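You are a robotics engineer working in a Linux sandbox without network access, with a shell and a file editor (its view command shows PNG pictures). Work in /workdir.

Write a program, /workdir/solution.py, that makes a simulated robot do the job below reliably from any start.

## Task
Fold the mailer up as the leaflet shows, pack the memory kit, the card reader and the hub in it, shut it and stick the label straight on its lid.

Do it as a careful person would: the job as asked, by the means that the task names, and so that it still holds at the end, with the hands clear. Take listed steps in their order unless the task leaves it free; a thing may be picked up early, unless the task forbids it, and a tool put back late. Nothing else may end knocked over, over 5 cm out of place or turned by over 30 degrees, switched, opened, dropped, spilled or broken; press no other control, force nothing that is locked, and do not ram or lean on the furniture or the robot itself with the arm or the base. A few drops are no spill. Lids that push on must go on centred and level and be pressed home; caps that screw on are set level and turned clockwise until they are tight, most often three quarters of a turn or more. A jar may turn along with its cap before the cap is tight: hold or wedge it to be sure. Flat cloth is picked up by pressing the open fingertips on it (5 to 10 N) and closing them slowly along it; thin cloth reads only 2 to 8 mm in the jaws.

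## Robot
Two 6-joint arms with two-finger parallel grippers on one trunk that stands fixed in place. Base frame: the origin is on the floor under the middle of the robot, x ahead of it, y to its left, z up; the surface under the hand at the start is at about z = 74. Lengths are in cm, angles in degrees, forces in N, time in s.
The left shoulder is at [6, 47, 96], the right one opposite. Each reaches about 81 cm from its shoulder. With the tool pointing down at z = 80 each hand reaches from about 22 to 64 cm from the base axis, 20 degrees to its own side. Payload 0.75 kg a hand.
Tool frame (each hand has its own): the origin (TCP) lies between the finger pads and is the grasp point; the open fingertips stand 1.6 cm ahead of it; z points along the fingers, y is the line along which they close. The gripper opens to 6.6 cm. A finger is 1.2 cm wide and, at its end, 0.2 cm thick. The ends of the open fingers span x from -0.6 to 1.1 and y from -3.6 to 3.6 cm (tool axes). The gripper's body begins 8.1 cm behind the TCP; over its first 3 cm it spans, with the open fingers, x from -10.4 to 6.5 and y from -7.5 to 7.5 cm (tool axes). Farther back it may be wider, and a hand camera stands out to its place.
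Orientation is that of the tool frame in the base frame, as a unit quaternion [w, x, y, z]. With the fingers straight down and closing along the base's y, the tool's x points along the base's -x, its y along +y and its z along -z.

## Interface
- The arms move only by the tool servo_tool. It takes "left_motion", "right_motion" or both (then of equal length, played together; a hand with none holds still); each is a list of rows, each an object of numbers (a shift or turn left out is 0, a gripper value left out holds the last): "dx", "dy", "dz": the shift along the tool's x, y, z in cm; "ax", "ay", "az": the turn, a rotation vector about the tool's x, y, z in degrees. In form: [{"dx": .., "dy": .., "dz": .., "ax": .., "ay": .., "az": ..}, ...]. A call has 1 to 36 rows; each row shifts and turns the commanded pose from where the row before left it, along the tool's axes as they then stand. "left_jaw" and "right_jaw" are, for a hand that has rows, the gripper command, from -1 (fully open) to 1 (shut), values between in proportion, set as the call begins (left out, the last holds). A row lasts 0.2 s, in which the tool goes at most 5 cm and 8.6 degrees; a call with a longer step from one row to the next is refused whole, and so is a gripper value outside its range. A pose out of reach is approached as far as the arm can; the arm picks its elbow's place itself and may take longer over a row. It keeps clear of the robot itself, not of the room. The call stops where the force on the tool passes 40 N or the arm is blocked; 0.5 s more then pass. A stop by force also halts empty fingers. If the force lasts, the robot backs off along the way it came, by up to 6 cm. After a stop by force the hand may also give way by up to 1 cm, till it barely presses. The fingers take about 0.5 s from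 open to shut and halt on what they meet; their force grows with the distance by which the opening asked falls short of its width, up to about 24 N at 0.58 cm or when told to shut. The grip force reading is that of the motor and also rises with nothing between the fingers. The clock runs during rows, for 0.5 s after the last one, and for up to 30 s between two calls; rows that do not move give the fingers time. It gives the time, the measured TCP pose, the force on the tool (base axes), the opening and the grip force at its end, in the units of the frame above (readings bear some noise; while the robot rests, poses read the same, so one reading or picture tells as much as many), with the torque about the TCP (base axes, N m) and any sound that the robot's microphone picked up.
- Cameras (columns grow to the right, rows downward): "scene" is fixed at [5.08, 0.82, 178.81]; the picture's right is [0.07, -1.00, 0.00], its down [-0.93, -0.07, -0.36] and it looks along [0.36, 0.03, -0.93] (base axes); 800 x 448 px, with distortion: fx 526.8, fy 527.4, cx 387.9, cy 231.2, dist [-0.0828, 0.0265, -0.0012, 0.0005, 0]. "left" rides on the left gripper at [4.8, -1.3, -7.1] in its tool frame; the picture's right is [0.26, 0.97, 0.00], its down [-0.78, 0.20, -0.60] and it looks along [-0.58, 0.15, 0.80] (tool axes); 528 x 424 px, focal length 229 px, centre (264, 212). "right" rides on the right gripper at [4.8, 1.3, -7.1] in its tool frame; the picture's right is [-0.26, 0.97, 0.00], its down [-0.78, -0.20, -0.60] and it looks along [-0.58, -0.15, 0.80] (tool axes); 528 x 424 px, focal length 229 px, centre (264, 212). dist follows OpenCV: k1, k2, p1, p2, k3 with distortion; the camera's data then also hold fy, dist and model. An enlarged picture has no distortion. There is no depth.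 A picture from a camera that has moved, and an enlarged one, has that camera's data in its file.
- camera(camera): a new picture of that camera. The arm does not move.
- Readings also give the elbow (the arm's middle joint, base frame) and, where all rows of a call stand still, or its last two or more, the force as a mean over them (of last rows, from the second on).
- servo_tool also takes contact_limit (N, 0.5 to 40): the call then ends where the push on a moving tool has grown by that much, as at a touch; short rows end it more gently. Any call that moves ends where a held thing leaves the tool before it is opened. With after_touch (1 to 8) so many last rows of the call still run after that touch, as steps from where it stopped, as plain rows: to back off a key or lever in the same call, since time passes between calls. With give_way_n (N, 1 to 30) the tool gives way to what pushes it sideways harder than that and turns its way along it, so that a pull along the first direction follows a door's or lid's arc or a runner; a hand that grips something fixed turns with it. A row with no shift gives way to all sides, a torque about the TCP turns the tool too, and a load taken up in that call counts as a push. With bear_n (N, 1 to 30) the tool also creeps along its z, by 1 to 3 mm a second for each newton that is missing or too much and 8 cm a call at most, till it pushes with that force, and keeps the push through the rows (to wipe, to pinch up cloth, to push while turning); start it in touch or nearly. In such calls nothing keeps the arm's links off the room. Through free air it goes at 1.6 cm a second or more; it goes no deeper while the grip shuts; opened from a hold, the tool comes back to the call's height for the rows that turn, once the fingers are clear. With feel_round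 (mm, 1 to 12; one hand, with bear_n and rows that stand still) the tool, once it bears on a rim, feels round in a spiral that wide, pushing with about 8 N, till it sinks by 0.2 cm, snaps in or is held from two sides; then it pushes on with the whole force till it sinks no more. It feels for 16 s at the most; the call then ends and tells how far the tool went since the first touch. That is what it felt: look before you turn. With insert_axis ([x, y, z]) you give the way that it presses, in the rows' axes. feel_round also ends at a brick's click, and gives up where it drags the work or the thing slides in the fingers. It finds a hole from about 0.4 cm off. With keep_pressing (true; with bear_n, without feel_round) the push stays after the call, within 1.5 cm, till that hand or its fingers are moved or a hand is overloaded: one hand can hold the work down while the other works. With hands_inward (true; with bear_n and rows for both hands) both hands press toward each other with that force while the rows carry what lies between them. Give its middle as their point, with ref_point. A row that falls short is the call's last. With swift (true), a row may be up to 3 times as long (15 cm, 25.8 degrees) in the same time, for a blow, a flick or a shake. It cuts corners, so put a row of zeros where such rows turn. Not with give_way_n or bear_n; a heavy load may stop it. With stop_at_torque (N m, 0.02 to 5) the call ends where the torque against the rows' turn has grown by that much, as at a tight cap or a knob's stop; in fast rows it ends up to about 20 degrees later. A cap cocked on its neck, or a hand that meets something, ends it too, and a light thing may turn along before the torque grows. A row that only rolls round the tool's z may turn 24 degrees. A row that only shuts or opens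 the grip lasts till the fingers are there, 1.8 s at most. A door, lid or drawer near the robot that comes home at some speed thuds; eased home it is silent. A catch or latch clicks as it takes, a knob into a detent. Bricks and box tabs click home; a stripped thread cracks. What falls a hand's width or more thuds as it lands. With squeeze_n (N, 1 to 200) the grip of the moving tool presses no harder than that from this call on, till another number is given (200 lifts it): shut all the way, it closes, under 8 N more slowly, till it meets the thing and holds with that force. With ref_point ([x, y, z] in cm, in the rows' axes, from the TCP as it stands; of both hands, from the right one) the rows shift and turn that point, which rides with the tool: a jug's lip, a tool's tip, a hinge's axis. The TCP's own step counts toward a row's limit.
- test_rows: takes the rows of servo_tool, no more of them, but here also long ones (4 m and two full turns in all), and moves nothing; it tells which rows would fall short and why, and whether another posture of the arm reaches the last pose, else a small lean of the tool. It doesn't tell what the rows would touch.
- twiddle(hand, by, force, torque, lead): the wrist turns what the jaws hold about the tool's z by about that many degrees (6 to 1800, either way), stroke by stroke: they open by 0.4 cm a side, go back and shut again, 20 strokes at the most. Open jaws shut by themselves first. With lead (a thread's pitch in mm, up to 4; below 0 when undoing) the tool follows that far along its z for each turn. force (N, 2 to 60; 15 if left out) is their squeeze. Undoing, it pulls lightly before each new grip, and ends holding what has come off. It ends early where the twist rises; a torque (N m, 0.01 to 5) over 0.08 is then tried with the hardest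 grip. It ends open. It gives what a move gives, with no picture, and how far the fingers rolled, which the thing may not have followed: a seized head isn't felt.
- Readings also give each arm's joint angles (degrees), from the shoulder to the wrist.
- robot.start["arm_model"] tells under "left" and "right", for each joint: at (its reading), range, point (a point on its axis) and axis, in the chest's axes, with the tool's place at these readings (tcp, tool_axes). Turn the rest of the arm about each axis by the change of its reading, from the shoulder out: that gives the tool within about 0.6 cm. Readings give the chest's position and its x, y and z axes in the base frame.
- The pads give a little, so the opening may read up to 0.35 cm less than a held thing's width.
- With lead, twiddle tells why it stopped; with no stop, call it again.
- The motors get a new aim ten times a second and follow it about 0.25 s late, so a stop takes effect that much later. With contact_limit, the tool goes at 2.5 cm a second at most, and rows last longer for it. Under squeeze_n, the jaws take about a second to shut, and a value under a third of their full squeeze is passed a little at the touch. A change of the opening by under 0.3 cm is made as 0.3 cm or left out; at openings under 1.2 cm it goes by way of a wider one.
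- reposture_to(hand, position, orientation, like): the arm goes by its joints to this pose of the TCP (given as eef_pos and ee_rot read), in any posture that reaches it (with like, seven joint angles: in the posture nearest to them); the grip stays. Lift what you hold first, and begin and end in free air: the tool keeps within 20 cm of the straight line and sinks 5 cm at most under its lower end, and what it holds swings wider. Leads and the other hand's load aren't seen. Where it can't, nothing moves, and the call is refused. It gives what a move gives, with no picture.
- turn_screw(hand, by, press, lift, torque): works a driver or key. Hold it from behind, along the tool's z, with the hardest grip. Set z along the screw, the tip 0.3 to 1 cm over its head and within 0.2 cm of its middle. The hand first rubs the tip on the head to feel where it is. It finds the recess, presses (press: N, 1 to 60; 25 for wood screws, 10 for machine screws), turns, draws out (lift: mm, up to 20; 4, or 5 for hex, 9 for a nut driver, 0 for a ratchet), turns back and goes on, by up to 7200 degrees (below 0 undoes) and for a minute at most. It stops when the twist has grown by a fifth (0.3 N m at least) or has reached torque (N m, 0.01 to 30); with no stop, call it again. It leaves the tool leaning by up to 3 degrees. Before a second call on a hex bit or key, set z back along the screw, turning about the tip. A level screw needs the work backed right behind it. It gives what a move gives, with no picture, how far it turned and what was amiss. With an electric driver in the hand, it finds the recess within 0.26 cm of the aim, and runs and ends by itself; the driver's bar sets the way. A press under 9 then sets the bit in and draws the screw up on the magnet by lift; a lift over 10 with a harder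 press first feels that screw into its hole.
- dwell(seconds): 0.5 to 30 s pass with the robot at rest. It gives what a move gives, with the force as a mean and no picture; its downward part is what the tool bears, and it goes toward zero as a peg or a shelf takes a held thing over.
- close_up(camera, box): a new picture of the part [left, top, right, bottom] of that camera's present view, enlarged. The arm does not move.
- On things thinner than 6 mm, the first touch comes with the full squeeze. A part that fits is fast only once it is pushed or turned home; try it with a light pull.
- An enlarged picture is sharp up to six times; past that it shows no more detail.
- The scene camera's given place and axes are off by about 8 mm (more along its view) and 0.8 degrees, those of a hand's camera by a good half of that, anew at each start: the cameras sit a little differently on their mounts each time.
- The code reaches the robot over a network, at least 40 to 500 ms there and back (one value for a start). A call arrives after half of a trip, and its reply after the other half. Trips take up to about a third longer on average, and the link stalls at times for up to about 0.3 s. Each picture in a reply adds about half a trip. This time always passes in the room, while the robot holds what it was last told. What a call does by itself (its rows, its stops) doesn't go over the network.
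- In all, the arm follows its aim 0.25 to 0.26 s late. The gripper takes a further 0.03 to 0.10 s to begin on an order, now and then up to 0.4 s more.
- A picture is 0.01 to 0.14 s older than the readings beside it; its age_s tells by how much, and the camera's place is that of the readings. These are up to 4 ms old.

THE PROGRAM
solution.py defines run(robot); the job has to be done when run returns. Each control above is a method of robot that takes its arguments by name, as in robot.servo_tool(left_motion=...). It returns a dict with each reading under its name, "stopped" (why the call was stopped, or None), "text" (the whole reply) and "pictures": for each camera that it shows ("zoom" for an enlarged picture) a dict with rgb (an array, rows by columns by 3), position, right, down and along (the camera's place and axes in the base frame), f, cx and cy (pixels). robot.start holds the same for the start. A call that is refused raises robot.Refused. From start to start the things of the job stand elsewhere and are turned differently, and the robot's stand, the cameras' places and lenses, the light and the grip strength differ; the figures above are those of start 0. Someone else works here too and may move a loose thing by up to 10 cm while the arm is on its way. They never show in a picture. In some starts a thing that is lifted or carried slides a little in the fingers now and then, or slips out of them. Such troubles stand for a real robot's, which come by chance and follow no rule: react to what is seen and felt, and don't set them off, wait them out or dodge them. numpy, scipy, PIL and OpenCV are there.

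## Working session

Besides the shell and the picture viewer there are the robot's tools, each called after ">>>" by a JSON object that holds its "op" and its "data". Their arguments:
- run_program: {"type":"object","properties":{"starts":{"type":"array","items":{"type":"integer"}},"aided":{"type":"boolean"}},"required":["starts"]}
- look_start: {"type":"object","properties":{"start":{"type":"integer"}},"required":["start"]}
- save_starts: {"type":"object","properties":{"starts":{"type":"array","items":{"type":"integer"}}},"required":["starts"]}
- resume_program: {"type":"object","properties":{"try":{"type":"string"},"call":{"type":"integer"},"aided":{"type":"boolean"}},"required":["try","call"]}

Start 0 reads:
time: 0.0
left_eef_pos: [43.34, 37.33, 101.99]
left_ee_rot: [-0.011, 0.0, 1.0, 0.003]
left_force: [0.3, -0.1, -0.7]
left_ft_torque: [-0.01, 0.03, 0.03]
left_grip_width: 6.59
left_grasp_force: 0.0
left_joint angles: [14.5, 6.3, 0.0, 89.9, 0.0, 85.1, 14.4]
left_elbow: [14.87, 44.69, 125.2]
right_eef_pos: [34.66, -5.96, 98.63]
right_ee_rot: [-0.007, -0.004, 1.0, -0.01]
right_force: [1.0, 1.3, 0.4]
right_ft_torque: [0.03, 0.01, -0.03]
right_grip_width: 6.59
right_grasp_force: 0.1
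right_joint angles: [55.1, 30.9, 0.0, 59.2, 0.1, 91.2, 54.6]
right_elbow: [17.8, -30.2, 118.72]
chest position: [-0.01, 0.0, 96.01]
chest axes: [[1.0, 0.0004, 0.0], [-0.0004, 1.0, 0.0], [0.0, 0.0, 1.0]]
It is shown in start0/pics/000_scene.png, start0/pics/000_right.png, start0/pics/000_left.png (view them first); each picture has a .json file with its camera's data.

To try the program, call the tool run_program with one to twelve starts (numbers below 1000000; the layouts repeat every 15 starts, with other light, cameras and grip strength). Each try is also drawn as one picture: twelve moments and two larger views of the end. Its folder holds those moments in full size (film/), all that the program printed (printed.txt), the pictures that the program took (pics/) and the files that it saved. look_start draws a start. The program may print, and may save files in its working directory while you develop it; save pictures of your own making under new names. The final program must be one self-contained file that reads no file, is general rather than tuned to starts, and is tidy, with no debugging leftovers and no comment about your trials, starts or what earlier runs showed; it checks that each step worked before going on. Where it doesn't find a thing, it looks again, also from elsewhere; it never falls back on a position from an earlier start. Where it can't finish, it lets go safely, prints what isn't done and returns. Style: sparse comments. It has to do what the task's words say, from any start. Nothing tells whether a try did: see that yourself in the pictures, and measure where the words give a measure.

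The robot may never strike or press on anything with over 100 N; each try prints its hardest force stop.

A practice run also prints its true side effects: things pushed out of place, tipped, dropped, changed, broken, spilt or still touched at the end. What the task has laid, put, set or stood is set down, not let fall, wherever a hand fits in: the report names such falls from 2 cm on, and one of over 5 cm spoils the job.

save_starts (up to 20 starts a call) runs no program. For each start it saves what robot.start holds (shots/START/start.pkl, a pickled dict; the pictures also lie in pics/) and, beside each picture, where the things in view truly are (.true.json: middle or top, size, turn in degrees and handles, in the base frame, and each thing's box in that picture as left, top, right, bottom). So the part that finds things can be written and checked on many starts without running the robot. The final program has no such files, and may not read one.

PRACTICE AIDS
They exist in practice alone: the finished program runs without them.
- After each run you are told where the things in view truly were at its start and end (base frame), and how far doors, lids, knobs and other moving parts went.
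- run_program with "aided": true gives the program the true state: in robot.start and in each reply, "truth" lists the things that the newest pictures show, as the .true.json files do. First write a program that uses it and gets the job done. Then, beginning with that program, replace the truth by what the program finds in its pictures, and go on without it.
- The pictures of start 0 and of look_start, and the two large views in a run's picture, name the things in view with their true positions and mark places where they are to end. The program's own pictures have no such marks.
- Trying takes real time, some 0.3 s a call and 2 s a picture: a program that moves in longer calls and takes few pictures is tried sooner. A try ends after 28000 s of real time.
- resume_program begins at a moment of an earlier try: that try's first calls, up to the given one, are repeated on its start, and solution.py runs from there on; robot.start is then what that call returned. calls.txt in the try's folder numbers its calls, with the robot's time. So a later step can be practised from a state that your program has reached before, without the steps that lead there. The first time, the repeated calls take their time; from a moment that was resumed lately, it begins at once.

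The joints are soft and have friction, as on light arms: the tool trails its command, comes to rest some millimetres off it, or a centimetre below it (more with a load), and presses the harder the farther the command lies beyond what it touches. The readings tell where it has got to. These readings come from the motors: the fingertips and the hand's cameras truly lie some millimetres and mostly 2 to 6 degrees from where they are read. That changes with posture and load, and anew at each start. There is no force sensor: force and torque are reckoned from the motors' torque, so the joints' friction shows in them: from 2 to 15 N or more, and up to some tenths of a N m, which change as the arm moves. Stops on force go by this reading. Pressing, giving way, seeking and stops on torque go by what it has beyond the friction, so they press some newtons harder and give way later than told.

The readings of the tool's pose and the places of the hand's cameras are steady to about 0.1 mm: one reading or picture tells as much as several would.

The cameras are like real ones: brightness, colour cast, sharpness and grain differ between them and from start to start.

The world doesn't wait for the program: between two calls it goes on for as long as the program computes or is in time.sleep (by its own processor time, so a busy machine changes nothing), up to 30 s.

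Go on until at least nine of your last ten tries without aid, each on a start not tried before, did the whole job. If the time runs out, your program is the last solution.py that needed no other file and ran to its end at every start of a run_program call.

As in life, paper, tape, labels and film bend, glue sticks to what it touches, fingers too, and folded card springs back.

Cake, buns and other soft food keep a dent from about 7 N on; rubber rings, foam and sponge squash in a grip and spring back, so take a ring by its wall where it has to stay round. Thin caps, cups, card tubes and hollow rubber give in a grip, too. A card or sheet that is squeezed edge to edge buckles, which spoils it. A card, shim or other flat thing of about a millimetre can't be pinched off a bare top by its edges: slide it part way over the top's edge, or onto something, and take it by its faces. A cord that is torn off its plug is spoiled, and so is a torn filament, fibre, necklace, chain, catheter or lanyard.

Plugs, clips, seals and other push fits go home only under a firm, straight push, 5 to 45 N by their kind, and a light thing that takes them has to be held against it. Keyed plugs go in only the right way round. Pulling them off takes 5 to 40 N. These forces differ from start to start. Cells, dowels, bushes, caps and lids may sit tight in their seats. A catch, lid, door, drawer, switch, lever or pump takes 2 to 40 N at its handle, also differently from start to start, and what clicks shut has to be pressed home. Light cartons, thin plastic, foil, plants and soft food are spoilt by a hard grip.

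```bash
cd /workdir; ls -laR . | head -50; cat start0/pics/*.json; nproc; free -g; python3 -V
```

```text
.:
total 16
drwxr-xr-x  4 agent agent 4096 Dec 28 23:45 .
drwxr-xr-x 22 root  root  4096 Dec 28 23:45 ..
drwxr-xr-x  2 agent agent 4096 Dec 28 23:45 pics
drwxr-xr-x  3 agent agent 4096 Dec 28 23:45 start0

./pics:
total 8
drwxr-xr-x 2 agent agent 4096 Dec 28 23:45 .
drwxr-xr-x 4 agent agent 4096 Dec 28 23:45 ..

./start0:
total 12
drwxr-xr-x 3 agent agent 4096 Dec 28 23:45 .
drwxr-xr-x 4 agent agent 4096 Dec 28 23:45 ..
drwxr-xr-x 2 agent agent 4096 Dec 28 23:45 pics

./start0/pics:
total 1168
drwxr-xr-x 2 agent agent   4096 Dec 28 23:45 .
drwxr-xr-x 3 agent agent   4096 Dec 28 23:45 ..
-rw-r--r-- 1 agent agent    194 Jan  1  1970 000_left.json
-rw-r--r-- 1 agent agent 310147 Jan  1  1970 000_left.png
-rw-r--r-- 1 agent agent    198 Jan  1  1970 000_right.json
-rw-r--r-- 1 agent agent 325569 Jan  1  1970 000_right.png
-rw-r--r-- 1 agent agent    271 Jan  1  1970 000_scene.json
-rw-r--r-- 1 agent agent 533366 Jan  1  1970 000_scene.png
{"position": [38.77, 35.99, 109.2], "right": [-0.2546, 0.967, 0.0119], "down": [0.7885, 0.2005, 0.5815], "along": [0.5599, 0.1575, -0.8134], "f": 228.6, "cx": 264.0, "cy": 212.0, "age_s": 0.021}{"position": [29.92, -4.65, 105.75], "right": [0.2486, 0.9684, -0.0207], "down": [0.7857, -0.1891, 0.5891], "along": [0.5665, -0.1627, -0.8078], "f": 228.6, "cx": 264.0, "cy": 212.0, "age_s": 0.028}{"position": [5.08, 0.82, 178.81], "right": [0.0728, -0.9973, 0.0], "down": [-0.9317, -0.068, -0.3567], "along": [0.3558, 0.026, -0.9342], "f": 526.8, "cx": 387.9, "cy": 231.2, "fy": 527.4, "dist": [-0.0828, 0.0265, -0.0012, 0.0005, 0], "model": "radial", "age_s": 0.058}2
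               total        used        free      shared  buff/cache   available
Mem:               3           0           3           0           0           3
Swap:              0           0           0
Python 3.13.15
```

View /workdir/start0/pics/000_scene.png

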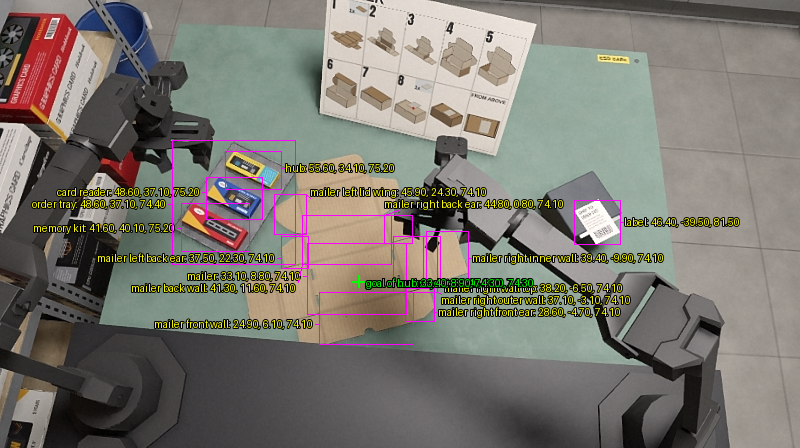

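View /workdir/start0/pics/000_right.png

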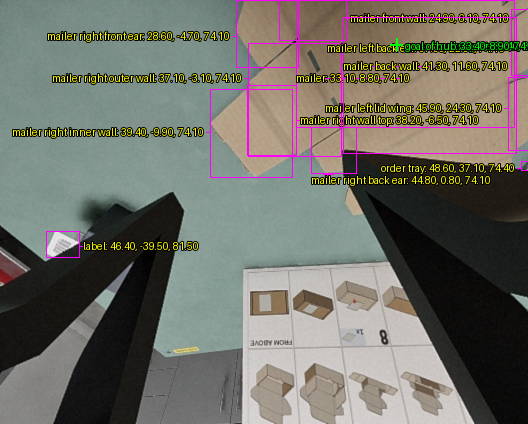

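View /workdir/start0/pics/000_left.png

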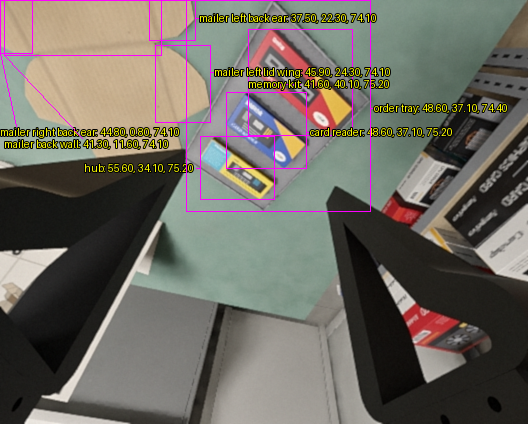

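>>> {"op": "save_starts", "data": {"starts": [0,1,2,3,4,5,6,7,8,9,10,11,12,13,14]}}

```text
shots/0: start.pkl, pics/000_scene.true.json, pics/000_right.true.json, pics/000_left.true.json
shots/1: start.pkl, pics/000_scene.true.json, pics/000_right.true.json, pics/000_left.true.json
shots/2: start.pkl, pics/000_scene.true.json, pics/000_right.true.json, pics/000_left.true.json
shots/3: start.pkl, pics/000_scene.true.json, pics/000_right.true.json, pics/000_left.true.json
shots/4: start.pkl, pics/000_scene.true.json, pics/000_right.true.json, pics/000_left.true.json
shots/5: start.pkl, pics/000_scene.true.json, pics/000_right.true.json, pics/000_left.true.json
shots/6: start.pkl, pics/000_scene.true.json, pics/000_right.true.json, pics/000_left.true.json
shots/7: start.pkl, pics/000_scene.true.json, pics/000_right.true.json, pics/000_left.true.json
shots/8: start.pkl, pics/000_scene.true.json, pics/000_right.true.json, pics/000_left.true.json
shots/9: start.pkl, pics/000_scene.true.json, pics/000_right.true.json, pics/000_left.true.json
shots/10: start.pkl, pics/000_scene.true.json, pics/000_right.true.json, pics/000_left.true.json
shots/11: start.pkl, pics/000_scene.true.json, pics/000_right.true.json, pics/000_left.true.json
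shots/12: start.pkl, pics/000_scene.true.json, pics/000_right.true.json, pics/000_left.true.json
shots/13: start.pkl, pics/000_scene.true.json, pics/000_right.true.json, pics/000_left.true.json
shots/14: start.pkl, pics/000_scene.true.json, pics/000_right.true.json, pics/000_left.true.json
```

>>> {"op": "look_start", "data": {"start": 1}}

```text
time: 0.0
left_eef_pos: [43.05, 36.0, 103.33]
left_ee_rot: [-0.01, 0.001, 1.0, 0.003]
left_force: [-0.5, -0.7, -0.8]
left_ft_torque: [0.01, 0.02, 0.04]
left_grip_width: 6.6
left_grasp_force: 0.0
left_joint angles: [16.5, 6.1, 0.0, 87.5, 0.1, 87.6, 16.4]
left_elbow: [14.7, 44.42, 125.2]
right_eef_pos: [28.58, 0.9, 94.61]
right_ee_rot: [-0.006, -0.004, 1.0, -0.011]
right_force: [1.3, -0.1, -0.6]
right_ft_torque: [0.04, -0.01, 0.01]
right_grip_width: 6.6
right_grasp_force: 0.1
right_joint angles: [64.7, 38.9, 0.0, 53.0, 0.1, 89.6, 64.2]
right_elbow: [16.0, -25.79, 115.6]
chest position: [-0.0, -0.01, 96.01]
chest axes: [[1.0, 0.0004, 0.0], [-0.0004, 1.0, 0.0], [0.0, 0.0, 1.0]]
pictures: runs/002_start1/pics/000_scene.png, runs/002_start1/pics/000_right.png, runs/002_start1/pics/000_left.png
```

```bash
cd /workdir; ls -R shots/0 runs; python3 -c "
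import json
d=json.load(open('shots/0/pics/000_scene.true.json'))
print(json.dumps(d,indent=0)[:100])
for t in (d if isinstance(d,list) else d.items()): print(t)
"
python3 -c "
import pickle
d=pickle.load(open('shots/0/start.pkl','rb'))
for k,v in d.items():
    if k=='pictures':
        for c,p in v.items(): print(c,{a:(b if a!='rgb' else b.shape) for a,b in p.items()})
    else: print(k,v)
"
```

```text
runs:
002_start1

runs/002_start1:
pics

runs/002_start1/pics:
000_left.json
000_left.png
000_right.json
000_right.png
000_scene.json
000_scene.png

shots/0:
pics
start.pkl

shots/0/pics:
000_left.json
000_left.png
000_left.true.json
000_right.json
000_right.png
000_right.true.json
000_scene.json
000_scene.png
000_scene.true.json
{
"time_s": 0.0,
"things": [
{
"name": "mailer",
"centre": [
33.1,
8.8,
74.1
],
"size": [
18.6,
10.8
('time_s', 0.0)
('things', [{'name': 'mailer', 'centre': [33.1, 8.8, 74.1], 'size': [18.6, 10.8, 0.3], 'yaw': -71.0, 'tilt': 0, 'foot_top_z': [74.0, 74.3], 'box': [307, 243, 406, 314]}, {'name': 'memory kit', 'centre': [41.6, 40.1, 75.2], 'size': [14.0, 4.6, 1.6], 'yaw': 67.0, 'tilt': 0, 'foot_top_z': [74.4, 76.0], 'box': [181, 203, 249, 251]}, {'name': 'mailer inside', 'top': [33.4, 8.9, 74.3], 'size': [14.2, 8.1], 'yaw': -71.0}, {'name': 'card reader', 'centre': [48.6, 37.1, 75.2], 'size': [11.0, 5.0, 1.6], 'yaw': 67.0, 'tilt': 0, 'foot_top_z': [74.4, 76.0], 'box': [206, 177, 262, 219]}, {'name': 'hub', 'centre': [55.6, 34.1, 75.2], 'size': [12.0, 4.0, 1.6], 'yaw': 67.0, 'tilt': 0, 'foot_top_z': [74.4, 76.0], 'box': [225, 151, 281, 189]}, {'name': 'label', 'centre': [46.4, -39.5, 81.5], 'size': [6.0, 8.0, 0.0], 'yaw': -59.0, 'tilt': 0, 'foot_top_z': [81.4, 81.6], 'box': [574, 200, 620, 244]}, {'name': 'mailer right wall top', 'centre': [38.2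, -6.5, 74.1], 'moves': 'turns', 'axis': [-0.95, -0.32, 0.0], 'pivot': [38.1, -6.2, 74.1], 'now': 0.0, 'shut_open': [90.0, 0.0], 'box': [423, 236, 440, 282]}, {'name': 'mailer right outer wall', 'centre': [37.1, -3.1, 74.1], 'moves': 'turns', 'axis': [-0.95, -0.32, 0.0], 'pivot': [36.0, 0.0, 74.1], 'now': -0.0, 'shut_open': [90.0, 0.0], 'box': [393, 236, 437, 292]}, {'name': 'mailer right inner wall', 'centre': [39.4, -9.9, 74.1], 'handles': [[40.1, -12.2, 74.1]], 'moves': 'turns', 'axis': [-0.95, -0.32, 0.0], 'pivot': [38.3, -6.8, 74.1], 'now': 0.0, 'shut_open': [90.0, 0.0], 'box': [426, 231, 468, 282]}, {'name': 'mailer right front ear', 'centre': [28.6, -4.7, 74.1], 'handles': [[29.6, -6.3, 74.1]], 'moves': 'turns', 'axis': [-0.95, -0.32, 0.0], 'pivot': [27.7, -2.5, 74.1], 'now': -0.0, 'shut_open': [90.0, 0.0], 'box': [405, 288, 434, 321]}, {'name': 'mailer right back ear', 'centre': [44.8, 0.8, 74.1], 'handles': [[45.0, -1.1, 74.1]], 'moves': 'turns', 'axis': [-0.95, -0.32, 0.0], 'pivot': [44.2, 3.1, 74.1], 'now': 0.0, 'shut_open': [90.0, 0.0], 'box': [384, 215, 412, 243]}, {'name': 'order tray', 'centre': [48.6, 37.1, 74.4], 'size': [17.0, 24.0, 0.8], 'yaw': 67.0, 'tilt': 0, 'foot_top_z': [74.0, 74.8], 'box': [172, 140, 295, 264]}, {'name': 'mailer front wall', 'centre': [24.9, 6.1, 74.1], 'moves': 'turns', 'axis': [-0.32, 0.95, 0.0], 'pivot': [27.9, 7.1, 74.1], 'now': 0.0, 'shut_open': [90.0, 0.0], 'box': [319, 292, 413, 344]}, {'name': 'mailer left lid wing', 'centre': [45.9, 24.3, 74.1], 'handles': [[46.1, 26.9, 74.1]], 'moves': 'turns', 'axis': [0.95, 0.32, 0.0], 'pivot': [46.5, 22.0, 74.1], 'now': 0.0, 'shut_open': [90.0, 0.0], 'box': [274, 194, 306, 234]}, {'name': 'mailer back wall', 'centre': [41.3, 11.6, 74.1], 'moves': 'turns', 'axis': [0.32, -0.95, 0.0],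 'pivot': [38.2, 10.5, 74.1], 'now': -0.0, 'shut_open': [90.0, 0.0], 'box': [302, 215, 391, 264]}, {'name': 'mailer left back ear', 'centre': [37.5, 22.3, 74.1], 'handles': [[36.5, 23.9, 74.1]], 'moves': 'turns', 'axis': [0.95, 0.32, 0.0], 'pivot': [38.5, 20.1, 74.1], 'now': 0.0, 'shut_open': [90.0, 0.0], 'box': [281, 236, 308, 268]}])
stopped None
text time: 0.0
left_eef_pos: [43.34, 37.33, 101.99]
left_ee_rot: [-0.011, 0.0, 1.0, 0.003]
left_force: [0.3, -0.1, -0.7]
left_ft_torque: [-0.01, 0.03, 0.03]
left_grip_width: 6.59
left_grasp_force: 0.0
left_joint angles: [14.5, 6.3, 0.0, 89.9, 0.0, 85.1, 14.4]
left_elbow: [14.87, 44.69, 125.2]
right_eef_pos: [34.66, -5.96, 98.63]
right_ee_rot: [-0.007, -0.004, 1.0, -0.01]
right_force: [1.0, 1.3, 0.4]
right_ft_torque: [0.03, 0.01, -0.03]
right_grip_width: 6.59
right_grasp_force: 0.1
right_joint angles: [55.1, 30.9, 0.0, 59.2, 0.1, 91.2, 54.6]
right_elbow: [17.8, -30.2, 118.72]
chest position: [-0.01, 0.0, 96.01]
chest axes: [[1.0, 0.0004, 0.0], [-0.0004, 1.0, 0.0], [0.0, 0.0, 1.0]]
time 0.0
left_eef_pos [43.34, 37.33, 101.99]
left_ee_rot [-0.011, 0.0, 1.0, 0.003]
left_force [0.3, -0.1, -0.7]
left_ft_torque [-0.01, 0.03, 0.03]
left_grip_width 6.59
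left_grasp_force 0.0
left_joint angles [14.5, 6.3, 0.0, 89.9, 0.0, 85.1, 14.4]
left_elbow [14.87, 44.69, 125.2]
right_eef_pos [34.66, -5.96, 98.63]
right_ee_rot [-0.007, -0.004, 1.0, -0.01]
right_force [1.0, 1.3, 0.4]
right_ft_torque [0.03, 0.01, -0.03]
right_grip_width 6.59
right_grasp_force 0.1
right_joint angles [55.1, 30.9, 0.0, 59.2, 0.1, 91.2, 54.6]
right_elbow [17.8, -30.2, 118.72]
chest position [-0.01, 0.0, 96.01]
chest axes [[1.0, 0.0004, 0.0], [-0.0004, 1.0, 0.0], [0.0, 0.0, 1.0]]
scene {'position': array([  5.08,   0.82, 178.81]), 'right': array([ 0.0728, -0.9973,  0.    ]), 'down': array([-0.9317, -0.068 , -0.3567]), 'along': array([ 0.3558,  0.026 , -0.9342]), 'f': 526.8, 'cx': 387.9, 'cy': 231.2, 'fy': 527.4, 'dist': array([-0.0828,  0.0265, -0.0012,  0.0005,  0.    ]), 'model': 'radial', 'age_s': 0.058, 'rgb': (448, 800, 3)}
right {'position': array([ 29.92,  -4.65, 105.75]), 'right': array([ 0.2486,  0.9684, -0.0207]), 'down': array([ 0.7857, -0.1891,  0.5891]), 'along': array([ 0.5665, -0.1627, -0.8078]), 'f': 228.6, 'cx': 264.0, 'cy': 212.0, 'age_s': 0.028, 'rgb': (424, 528, 3)}
left {'position': array([ 38.77,  35.99, 109.2 ]), 'right': array([-0.2546,  0.967 ,  0.0119]), 'down': array([0.7885, 0.2005, 0.5815]), 'along': array([ 0.5599,  0.1575, -0.8134]), 'f': 228.6, 'cx': 264.0, 'cy': 212.0, 'age_s': 0.021, 'rgb': (424, 528, 3)}
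arm_model {'left': {'at': [14.54, 6.29, 0.0, 89.85, 0.02, 85.12, 14.42], 'range': [[-175.0, 175.0], [-104.0, 70.0], [0.0, 0.0], [2.0, 178.0], [-175.0, 175.0], [-105.0, 126.0], [-175.0, 175.0]], 'point': [[6.0, 47.0, -4.8], [6.0, 47.0, 0.0], [6.0, 47.0, 0.0], [14.91, 44.69, 29.17], [34.16, 39.7, 27.03], [43.78, 37.2, 25.96], [43.56, 37.25, 15.48]], 'axis': [[0.0, 0.0, -1.0], [0.2511, 0.968, 0.0], [0.0, 0.0, 0.0], [0.2511, 0.968, 0.0], [-0.9624, 0.2497, 0.107], [0.2511, 0.968, -0.0004], [0.0215, -0.0052, 0.9998]], 'slides': [False, False, False, False, False, False, False], 'tcp': [43.36, 37.3, 5.99], 'tool_axes': [[-0.9998, 0.0012, 0.0207], [0.0014, 1.0, 0.0051], [-0.0207, 0.0052, -0.9998]]}, 'right': {'at': [55.05, 30.94, 0.0, 59.22, 0.05, 91.22, 54.58], 'range': [[-175.0, 175.0], [-104.0, 70.0], [0.0, 0.0], [2.0, 178.0], [-175.0, 175.0], [-105.0, 126.0], [-175.0, 175.0]], 'point': [[6.0, -47.0, -4.81], [6.0, -47.0, 0.0], [6.0, -47.0, 0.0], [17.76, -30.17, 22.67], [29.22, -13.78, 22.61], [34.95, -5.58, 22.58], [34.79, -5.78, 12.11]], 'axis': [[0.0, 0.0, 1.0], [-0.8197, 0.5729, 0.0], [0.0, 0.0, 0.0], [-0.8197, 0.5729, 0.0], [0.5729, 0.8197, -0.0028], [-0.8197, 0.5729, 0.0009], [-0.0146, -0.0193, -0.9997]], 'slides': [False, False, False, False, False, False, False], 'tcp': [34.66, -5.97, 2.62], 'tool_axes': [[-0.9999, -0.0073, 0.0139], [-0.0076, 0.9998, -0.0192], [-0.0138, -0.0193, -0.9997]]}}
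```

View /workdir/shots/0/pics/000_scene.png

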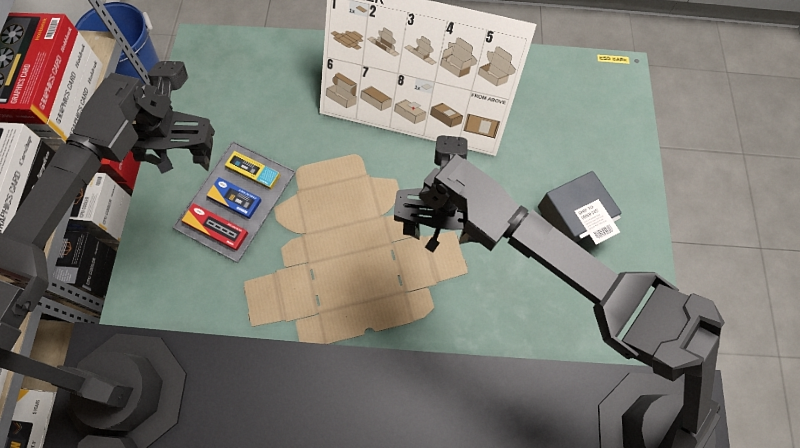

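```bash
cd /workdir; python3 -c "
import json
for s in range(15):
    print('--',s)
    seen={}
    for c in ['scene','left','right']:
        d=json.load(open(f'shots/{s}/pics/000_{c}.true.json'))
        for t in d['things']: seen[t['name']]=t
    for n,t in seen.items():
        if 'moves' not in t: print('  ',n,t.get('centre',t.get('top')),t['size'],t['yaw'])
    print('  ',[n for n,t in seen.items() if 'moves' in t])
"
python3 -c "
from PIL import Image
ims=[Image.open(f'/workdir/shots/{s}/pics/000_scene.png') for s in range(15)]
for k in range(2):
    W=Image.new('RGB',(1600,448*4))
    for i,im in enumerate(ims[k*8:k*8+8]): W.paste(im,((i%2)*800,(i//2)*448))
    W.save(f'/tmp/all{k}.png')
"
cat > solution.py <<'E'
def run(robot):
    robot.close_up(camera="scene", box=[310,0,450,80])
    robot.close_up(camera="scene", box=[410,0,550,100])
    robot.close_up(camera="scene", box=[310,50,450,140])
    robot.close_up(camera="scene", box=[400,70,540,160])
    robot.close_up(camera="scene", box=[520,160,660,260])
    robot.close_up(camera="scene", box=[230,140,490,350])
    robot.close_up(camera="scene", box=[160,130,310,270])
    r=robot.close_up(camera="right", box=[240,250,480,424])
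    print({k:v for k,v in r.items() if k!='pictures'})
    print({k:v for k,v in r['pictures']['zoom'].items() if k!='rgb'}, r['pictures']['zoom']['rgb'].shape)
    print([a for a in dir(robot)])
    print(robot.start.get('truth'))
E
```

```text
-- 0
   mailer [33.1, 8.8, 74.1] [18.6, 10.8, 0.3] -71.0
   memory kit [41.6, 40.1, 75.2] [14.0, 4.6, 1.6] 67.0
   mailer inside [33.4, 8.9, 74.3] [14.2, 8.1] -71.0
   card reader [48.6, 37.1, 75.2] [11.0, 5.0, 1.6] 67.0
   hub [55.6, 34.1, 75.2] [12.0, 4.0, 1.6] 67.0
   label [46.4, -39.5, 81.5] [6.0, 8.0, 0.0] -59.0
   order tray [48.6, 37.1, 74.4] [17.0, 24.0, 0.8] 67.0
   ['mailer right wall top', 'mailer right outer wall', 'mailer right inner wall', 'mailer right front ear', 'mailer right back ear', 'mailer front wall', 'mailer left lid wing', 'mailer back wall', 'mailer left back ear']
-- 1
   mailer [36.8, 7.6, 74.1] [18.6, 10.8, 0.3] -113.0
   memory kit [42.0, 39.2, 75.2] [14.0, 4.6, 1.6] 92.0
   mailer inside [37.2, 7.4, 74.3] [14.2, 8.1] -113.0
   card reader [49.6, 39.4, 75.2] [11.0, 5.0, 1.6] 92.0
   hub [57.2, 39.7, 75.2] [12.0, 4.0, 1.6] 92.0
   label [43.1, -29.7, 81.5] [6.0, 8.0, 0.0] -119.0
   order tray [49.6, 39.4, 74.4] [17.0, 24.0, 0.8] 92.0
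   ['mailer right front ear', 'mailer right outer wall', 'mailer right wall top', 'mailer front wall', 'mailer right inner wall', 'mailer right back ear', 'mailer back wall', 'mailer left front ear', 'mailer right lid wing']
-- 2
   mailer [32.4, 0.1, 74.1] [18.6, 10.8, 0.3] -95.0
   memory kit [29.2, 39.7, 75.2] [14.0, 4.6, 1.6] 102.0
   mailer inside [32.8, 0.1, 74.3] [14.2, 8.1] -95.0
   card reader [36.6, 41.2, 75.2] [11.0, 5.0, 1.6] 102.0
   hub [44.1, 42.7, 75.2] [12.0, 4.0, 1.6] 102.0
   label [35.8, -39.3, 81.5] [6.0, 8.0, 0.0] -52.0
   order tray [36.6, 41.2, 74.4] [17.0, 24.0, 0.8] 102.0
   ['mailer front wall', 'mailer left inner wall', 'mailer right front ear', 'mailer left front ear', 'mailer back wall', 'mailer right outer wall', 'mailer left outer wall', 'mailer left wall top', 'mailer right wall top']
-- 3
   mailer [35.4, 11.3, 74.1] [18.6, 10.8, 0.3] -87.0
   memory kit [45.4, 42.0, 75.2] [14.0, 4.6, 1.6] 82.0
   mailer inside [35.8, 11.3, 74.3] [14.2, 8.1] -87.0
   card reader [52.9, 40.9, 75.2] [11.0, 5.0, 1.6] 82.0
   hub [60.5, 39.9, 75.2] [12.0, 4.0, 1.6] 82.0
   label [32.9, -32.3, 81.5] [6.0, 8.0, 0.0] -95.0
   order tray [52.9, 40.9, 74.4] [17.0, 24.0, 0.8] 82.0
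   ['mailer right outer wall', 'mailer right wall top', 'mailer right inner wall', 'mailer right front ear', 'mailer right back ear', 'mailer left inner wall', 'mailer left wall top', 'mailer left back ear', 'mailer front wall']
-- 4
   mailer [37.6, 14.1, 74.1] [18.6, 10.8, 0.3] -63.0
   memory kit [42.9, 51.1, 75.2] [14.0, 4.6, 1.6] -125.0
   mailer inside [38.0, 14.3, 74.3] [14.2, 8.1] -63.0
   card reader [36.7, 55.5, 75.2] [11.0, 5.0, 1.6] -125.0
   hub [30.5, 59.9, 75.2] [12.0, 4.0, 1.6] -125.0
   label [43.4, -23.0, 81.5] [6.0, 8.0, 0.0] -122.0
   order tray [36.7, 55.5, 74.4] [17.0, 24.0, 0.8] -125.0
   ['mailer right front ear', 'mailer front wall', 'mailer right outer wall', 'mailer right wall top', 'mailer left front ear', 'mailer right inner wall', 'mailer right back ear', 'mailer back wall', 'mailer left outer wall']
-- 5
   mailer [34.3, 8.9, 74.1] [18.6, 10.8, 0.3] -129.0
   memory kit [45.7, 40.3, 75.2] [14.0, 4.6, 1.6] 146.0
   mailer inside [34.6, 8.6, 74.3] [14.2, 8.1] -129.0
   card reader [50.0, 46.5, 75.2] [11.0, 5.0, 1.6] 146.0
   hub [54.2, 52.8, 75.2] [12.0, 4.0, 1.6] 146.0
   label [45.6, -25.7, 81.5] [6.0, 8.0, 0.0] -100.0
   ['mailer right outer wall', 'mailer right wall top', 'mailer right back ear', 'mailer right front ear', 'mailer right inner wall', 'mailer back wall', 'mailer front wall', 'mailer right lid wing', 'mailer lid', 'mailer left outer wall']
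-- 6
   mailer [32.5, 14.2, 74.1] [18.6, 10.8, 0.3] -88.0
   memory kit [53.7, 45.1, 75.2] [14.0, 4.6, 1.6] -117.0
   mailer inside [32.9, 14.2, 74.3] [14.2, 8.1] -88.0
   card reader [47.0, 48.5, 75.2] [11.0, 5.0, 1.6] -117.0
   hub [40.2, 52.0, 75.2] [12.0, 4.0, 1.6] -117.0
   label [34.1, -28.1, 81.5] [6.0, 8.0, 0.0] -103.0
   order tray [47.0, 48.5, 74.4] [17.0, 24.0, 0.8] -117.0
   ['mailer right front ear', 'mailer right outer wall', 'mailer right wall top', 'mailer right inner wall', 'mailer front wall', 'mailer right back ear', 'mailer back wall', 'mailer left inner wall', 'mailer right lid wing']
-- 7
   mailer [36.1, 14.9, 74.1] [18.6, 10.8, 0.3] -90.0
   memory kit [53.7, 51.6, 75.2] [14.0, 4.6, 1.6] 0.0
   mailer inside [36.5, 14.9, 74.3] [14.2, 8.1] -90.0
   card reader [53.7, 44.0, 75.2] [11.0, 5.0, 1.6] 0.0
   hub [53.7, 36.4, 75.2] [12.0, 4.0, 1.6] 0.0
   label [38.8, -26.5, 81.5] [6.0, 8.0, 0.0] -66.0
   ['mailer right front ear', 'mailer right outer wall', 'mailer right wall top', 'mailer front wall', 'mailer right inner wall', 'mailer right back ear', 'mailer back wall', 'mailer left front ear', 'mailer left inner wall', 'mailer left wall top']
-- 8
   mailer [37.3, -8.7, 74.1] [18.6, 10.8, 0.3] -109.0
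   memory kit [52.2, 21.3, 75.2] [14.0, 4.6, 1.6] 172.0
   mailer inside [37.7, -8.9, 74.3] [14.2, 8.1] -109.0
   card reader [53.2, 28.8, 75.2] [11.0, 5.0, 1.6] 172.0
   hub [54.2, 36.3, 75.2] [12.0, 4.0, 1.6] 172.0
   label [42.3, -41.3, 81.5] [6.0, 8.0, 0.0] -69.0
   order tray [53.2, 28.8, 74.4] [17.0, 24.0, 0.8] 172.0
   ['mailer left front ear', 'mailer left inner wall', 'mailer left wall top', 'mailer left outer wall', 'mailer front wall', 'mailer left back ear', 'mailer right front ear', 'mailer right outer wall', 'mailer right wall top']
-- 9
   mailer [37.5, 1.9, 74.1] [18.6, 10.8, 0.3] -61.0
   memory kit [53.1, 40.0, 75.2] [14.0, 4.6, 1.6] -151.0
   mailer inside [37.9, 2.1, 74.3] [14.2, 8.1] -61.0
   card reader [49.4, 46.7, 75.2] [11.0, 5.0, 1.6] -151.0
   hub [45.7, 53.3, 75.2] [12.0, 4.0, 1.6] -151.0
   label [40.6, -34.0, 81.5] [6.0, 8.0, 0.0] -92.0
   ['mailer front wall', 'mailer left front ear', 'mailer right front ear', 'mailer left outer wall', 'mailer left wall top', 'mailer right outer wall', 'mailer back wall', 'mailer left back ear', 'mailer left inner wall', 'mailer right wall top']
-- 10
   mailer [33.6, -12.5, 74.1] [18.6, 10.8, 0.3] -66.0
   memory kit [36.1, 35.0, 75.2] [14.0, 4.6, 1.6] 68.0
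   mailer inside [33.9, -12.3, 74.3] [14.2, 8.1] -66.0
   card reader [43.1, 32.2, 75.2] [11.0, 5.0, 1.6] 68.0
   hub [50.2, 29.3, 75.2] [12.0, 4.0, 1.6] 68.0
   label [45.1, -41.2, 81.5] [6.0, 8.0, 0.0] -72.0
   ['mailer back wall', 'mailer right back ear', 'mailer right outer wall', 'mailer right wall top', 'mailer front wall', 'mailer right front ear', 'mailer lid', 'mailer right lid wing', 'mailer right inner wall', 'mailer left back ear']
-- 11
   mailer [38.1, -1.3, 74.1] [18.6, 10.8, 0.3] -87.0
   memory kit [49.5, 37.5, 75.2] [14.0, 4.6, 1.6] 132.0
   mailer inside [38.5, -1.3, 74.3] [14.2, 8.1] -87.0
   card reader [55.2, 42.5, 75.2] [11.0, 5.0, 1.6] 132.0
   hub [60.9, 47.6, 75.2] [12.0, 4.0, 1.6] 132.0
   label [47.0, -33.7, 81.5] [6.0, 8.0, 0.0] -108.0
   order tray [55.2, 42.5, 74.4] [17.0, 24.0, 0.8] 132.0
   ['mailer front wall', 'mailer right front ear', 'mailer right outer wall', 'mailer right wall top', 'mailer left front ear', 'mailer right inner wall', 'mailer back wall', 'mailer right back ear', 'mailer left outer wall']
-- 12
   mailer [38.7, 5.8, 74.1] [18.6, 10.8, 0.3] -56.0
   memory kit [45.8, 43.3, 75.2] [14.0, 4.6, 1.6] -101.0
   mailer inside [39.1, 6.0, 74.3] [14.2, 8.1] -56.0
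   card reader [38.3, 44.7, 75.2] [11.0, 5.0, 1.6] -101.0
   hub [30.9, 46.2, 75.2] [12.0, 4.0, 1.6] -101.0
   label [45.8, -33.6, 81.5] [6.0, 8.0, 0.0] -78.0
   order tray [38.3, 44.7, 74.4] [17.0, 24.0, 0.8] -101.0
   ['mailer front wall', 'mailer left front ear', 'mailer right front ear', 'mailer left outer wall', 'mailer left wall top', 'mailer right outer wall', 'mailer back wall', 'mailer left inner wall', 'mailer right wall top']
-- 13
   mailer [41.7, 14.4, 74.1] [18.6, 10.8, 0.3] -57.0
   memory kit [61.6, 52.7, 75.2] [14.0, 4.6, 1.6] -75.0
   mailer inside [42.0, 14.6, 74.3] [14.2, 8.1] -57.0
   card reader [54.3, 50.7, 75.2] [11.0, 5.0, 1.6] -75.0
   hub [46.9, 48.8, 75.2] [12.0, 4.0, 1.6] -75.0
   label [39.1, -28.4, 81.5] [6.0, 8.0, 0.0] -52.0
   order tray [54.3, 50.7, 74.4] [17.0, 24.0, 0.8] -75.0
   ['mailer left inner wall', 'mailer right front ear', 'mailer front wall', 'mailer left back ear', 'mailer left lid wing', 'mailer left wall top', 'mailer left outer wall', 'mailer right outer wall', 'mailer left front ear']
-- 14
   mailer [33.7, -0.5, 74.1] [18.6, 10.8, 0.3] -118.0
   memory kit [39.8, 47.2, 75.2] [14.0, 4.6, 1.6] 44.0
   mailer inside [34.1, -0.7, 74.3] [14.2, 8.1] -118.0
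   card reader [45.1, 41.7, 75.2] [11.0, 5.0, 1.6] 44.0
   hub [50.3, 36.2, 75.2] [12.0, 4.0, 1.6] 44.0
   label [43.1, -30.4, 81.5] [6.0, 8.0, 0.0] -96.0
   order tray [45.1, 41.7, 74.4] [17.0, 24.0, 0.8] 44.0
   ['mailer front wall', 'mailer right outer wall', 'mailer right front ear', 'mailer right wall top', 'mailer back wall', 'mailer right back ear', 'mailer right inner wall', 'mailer left front ear', 'mailer left outer wall']
```

>>> {"op": "run_program", "data": {"starts": [0], "aided": true}}

```text
start 0: the program ran to its end; ended at 1 s after 8 calls; force stops 0; side effects: none; picture: runs/003_start0/film.png
truly, at the start (base frame, cm): mailer middle [33.1, 8.8, 74.1], turned -71.0 degrees; memory kit middle [41.6, 40.1, 75.2], turned 67.0 degrees; mailer inside top [33.4, 8.9, 74.3], turned -71.0 degrees; card reader middle [48.6, 37.1, 75.2], turned 67.0 degrees; hub middle [55.6, 34.1, 75.2], turned 67.0 degrees; label middle [46.4, -39.5, 81.5], turned -59.0 degrees; mailer right wall top middle [38.2, -6.5, 74.1], turned to 0.0 degrees (shut 90.0, open 0.0); mailer right outer wall middle [37.1, -3.1, 74.1], turned to -0.0 degrees (shut 90.0, open 0.0); mailer right inner wall middle [39.4, -9.9, 74.1], turned to 0.0 degrees (shut 90.0, open 0.0); mailer right front ear middle [28.6, -4.7, 74.1], turned to -0.0 degrees (shut 90.0, open 0.0); mailer right back ear middle [44.8, 0.8, 74.1], turned to 0.0 degrees (shut 90.0, open 0.0); order tray middle [48.6, 37.1, 74.4], turned 67.0 degrees; mailer front wall middle [24.9, 6.1, 74.1], turned to 0.0 degrees (shut 90.0, open 0.0); mailer left lid wing middle [45.9, 24.3, 74.1], turned to 0.0 degrees (shut 90.0, open 0.0); mailer back wall middle [41.3, 11.6, 74.1], turned to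 -0.0 degrees (shut 90.0, open 0.0); mailer left back ear middle [37.5, 22.3, 74.1], turned to 0.0 degrees (shut 90.0, open 0.0)
truly, at the end (base frame, cm): mailer middle [33.1, 8.8, 74.1], turned -71.0 degrees; memory kit middle [41.6, 40.1, 75.2], turned 67.0 degrees; mailer inside top [33.4, 8.9, 74.3], turned -71.0 degrees; card reader middle [48.6, 37.1, 75.2], turned 67.0 degrees; hub middle [55.6, 34.1, 75.2], turned 67.0 degrees; label middle [46.4, -39.5, 81.5], turned -59.0 degrees; mailer right wall top middle [38.2, -6.5, 74.1], turned to 0.0 degrees (shut 90.0, open 0.0); mailer right outer wall middle [37.1, -3.1, 74.1], turned to -0.0 degrees (shut 90.0, open 0.0); mailer right inner wall middle [39.4, -9.9, 74.1], turned to 0.0 degrees (shut 90.0, open 0.0); mailer right front ear middle [28.6, -4.7, 74.1], turned to -0.0 degrees (shut 90.0, open 0.0); mailer right back ear middle [44.8, 0.8, 74.1], turned to 0.0 degrees (shut 90.0, open 0.0); order tray middle [48.6, 37.1, 74.4], turned 67.0 degrees; mailer front wall middle [24.9, 6.1, 74.1], turned to 0.0 degrees (shut 90.0, open 0.0); mailer left lid wing middle [45.9, 24.3, 74.1], turned to 0.0 degrees (shut 90.0, open 0.0); mailer back wall middle [41.3, 11.6, 74.1], turned to -0.0 degrees (shut 90.0, open 0.0); mailer left back ear middle [37.5, 22.3, 74.1], turned to 0.0 degrees (shut 90.0, open 0.0)
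truly, parts that move: mailer right wall top turns from 90 (shut) to 0 (open) degrees: 0 at the start, 0 to 0 on the way, 0 at the end; mailer right outer wall turns from 90 (shut) to 0 (open) degrees: -0 at the start, -0 to -0 on the way, -0 at the end; mailer right inner wall turns from 90 (shut) to 0 (open) degrees: 0 at the start, 0 to 0 on the way, 0 at the end; mailer right front ear turns from 90 (shut) to 0 (open) degrees: -0 at the start, -0 to -0 on the way, -0 at the end; mailer right back ear turns from 90 (shut) to 0 (open) degrees: 0 at the start, 0 to 0 on the way, 0 at the end; mailer front wall turns from 90 (shut) to 0 (open) degrees: 0 at the start, 0 to 0 on the way, 0 at the end; mailer left lid wing turns from 90 (shut) to 0 (open) degrees: 0 at the start, 0 to 0 on the way, 0 at the end; mailer back wall turns from 90 (shut) to 0 (open) degrees: -0 at the start, -0 to -0 on the way, -0 at the end
name': 'memory kit', 'centre': [41.6, 40.1, 75.2], 'size': [14.0, 4.6, 1.6], 'yaw': 67.0, 'tilt': 0, 'foot_top_z': [74.4, 76.0]}, {'name': 'mailer inside', 'top': [33.4, 8.9, 74.3], 'size': [14.2, 8.1], 'yaw': -71.0}, {'name': 'card reader', 'centre': [48.6, 37.1, 75.2], 'size': [11.0, 5.0, 1.6], 'yaw': 67.0, 'tilt': 0, 'foot_top_z': [74.4, 76.0]}, {'name': 'hub', 'centre': [55.6, 34.1, 75.2], 'size': [12.0, 4.0, 1.6], 'yaw': 67.0, 'tilt': 0, 'foot_top_z': [74.4, 76.0]}, {'name': 'label', 'centre': [46.4, -39.5, 81.5], 'size': [6.0, 8.0, 0.0], 'yaw': -59.0, 'tilt': 0, 'foot_top_z': [81.4, 81.6]}, {'name': 'mailer right wall top', 'centre': [38.2, -6.5, 74.1], 'moves': 'turns', 'axis': [-0.95, -0.32, 0.0], 'pivot': [38.1, -6.2, 74.1], 'now': 0.0, 'shut_open': [90.0, 0.0]}, {'name': 'mailer right outer wall', 'centre': [37.1, -3.1, 74.1], 'moves': 'turns',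 'axis': [-0.95, -0.32, 0.0], 'pivot': [36.0, 0.0, 74.1], 'now': -0.0, 'shut_open': [90.0, 0.0]}, {'name': 'mailer right inner wall', 'centre': [39.4, -9.9, 74.1], 'handles': [[40.1, -12.2, 74.1]], 'moves': 'turns', 'axis': [-0.95, -0.32, 0.0], 'pivot': [38.3, -6.8, 74.1], 'now': 0.0, 'shut_open': [90.0, 0.0]}, {'name': 'mailer right front ear', 'centre': [28.6, -4.7, 74.1], 'handles': [[29.6, -6.3, 74.1]], 'moves': 'turns', 'axis': [-0.95, -0.32, 0.0], 'pivot': [27.7, -2.5, 74.1], 'now': -0.0, 'shut_open': [90.0, 0.0]}, {'name': 'mailer right back ear', 'centre': [44.8, 0.8, 74.1], 'handles': [[45.0, -1.1, 74.1]], 'moves': 'turns', 'axis': [-0.95, -0.32, 0.0], 'pivot': [44.2, 3.1, 74.1], 'now': 0.0, 'shut_open': [90.0, 0.0]}, {'name': 'order tray', 'centre': [48.6, 37.1, 74.4], 'size': [17.0, 24.0, 0.8], 'yaw': 67.0, 'tilt': 0, 'foot_top_z': [74.0, 74.8]}, {'name': 'mailer front wall', 'centre': [24.9, 6.1, 74.1], 'moves': 'turns', 'axis': [-0.32, 0.95, 0.0], 'pivot': [27.9, 7.1, 74.1], 'now': 0.0, 'shut_open': [90.0, 0.0]}, {'name': 'mailer left lid wing', 'centre': [45.9, 24.3, 74.1], 'handles': [[46.1, 26.9, 74.1]], 'moves': 'turns', 'axis': [0.95, 0.32, 0.0], 'pivot': [46.5, 22.0, 74.1], 'now': 0.0, 'shut_open': [90.0, 0.0]}, {'name': 'mailer back wall', 'centre': [41.3, 11.6, 74.1], 'moves': 'turns', 'axis': [0.32, -0.95, 0.0], 'pivot': [38.2, 10.5, 74.1], 'now': -0.0, 'shut_open': [90.0, 0.0]}, {'name': 'mailer left back ear', 'centre': [37.5, 22.3, 74.1], 'handles': [[36.5, 23.9, 74.1]], 'moves': 'turns', 'axis': [0.95, 0.32, 0.0], 'pivot': [38.5, 20.1, 74.1], 'now': 0.0, 'shut_open': [90.0, 0.0]}]
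```

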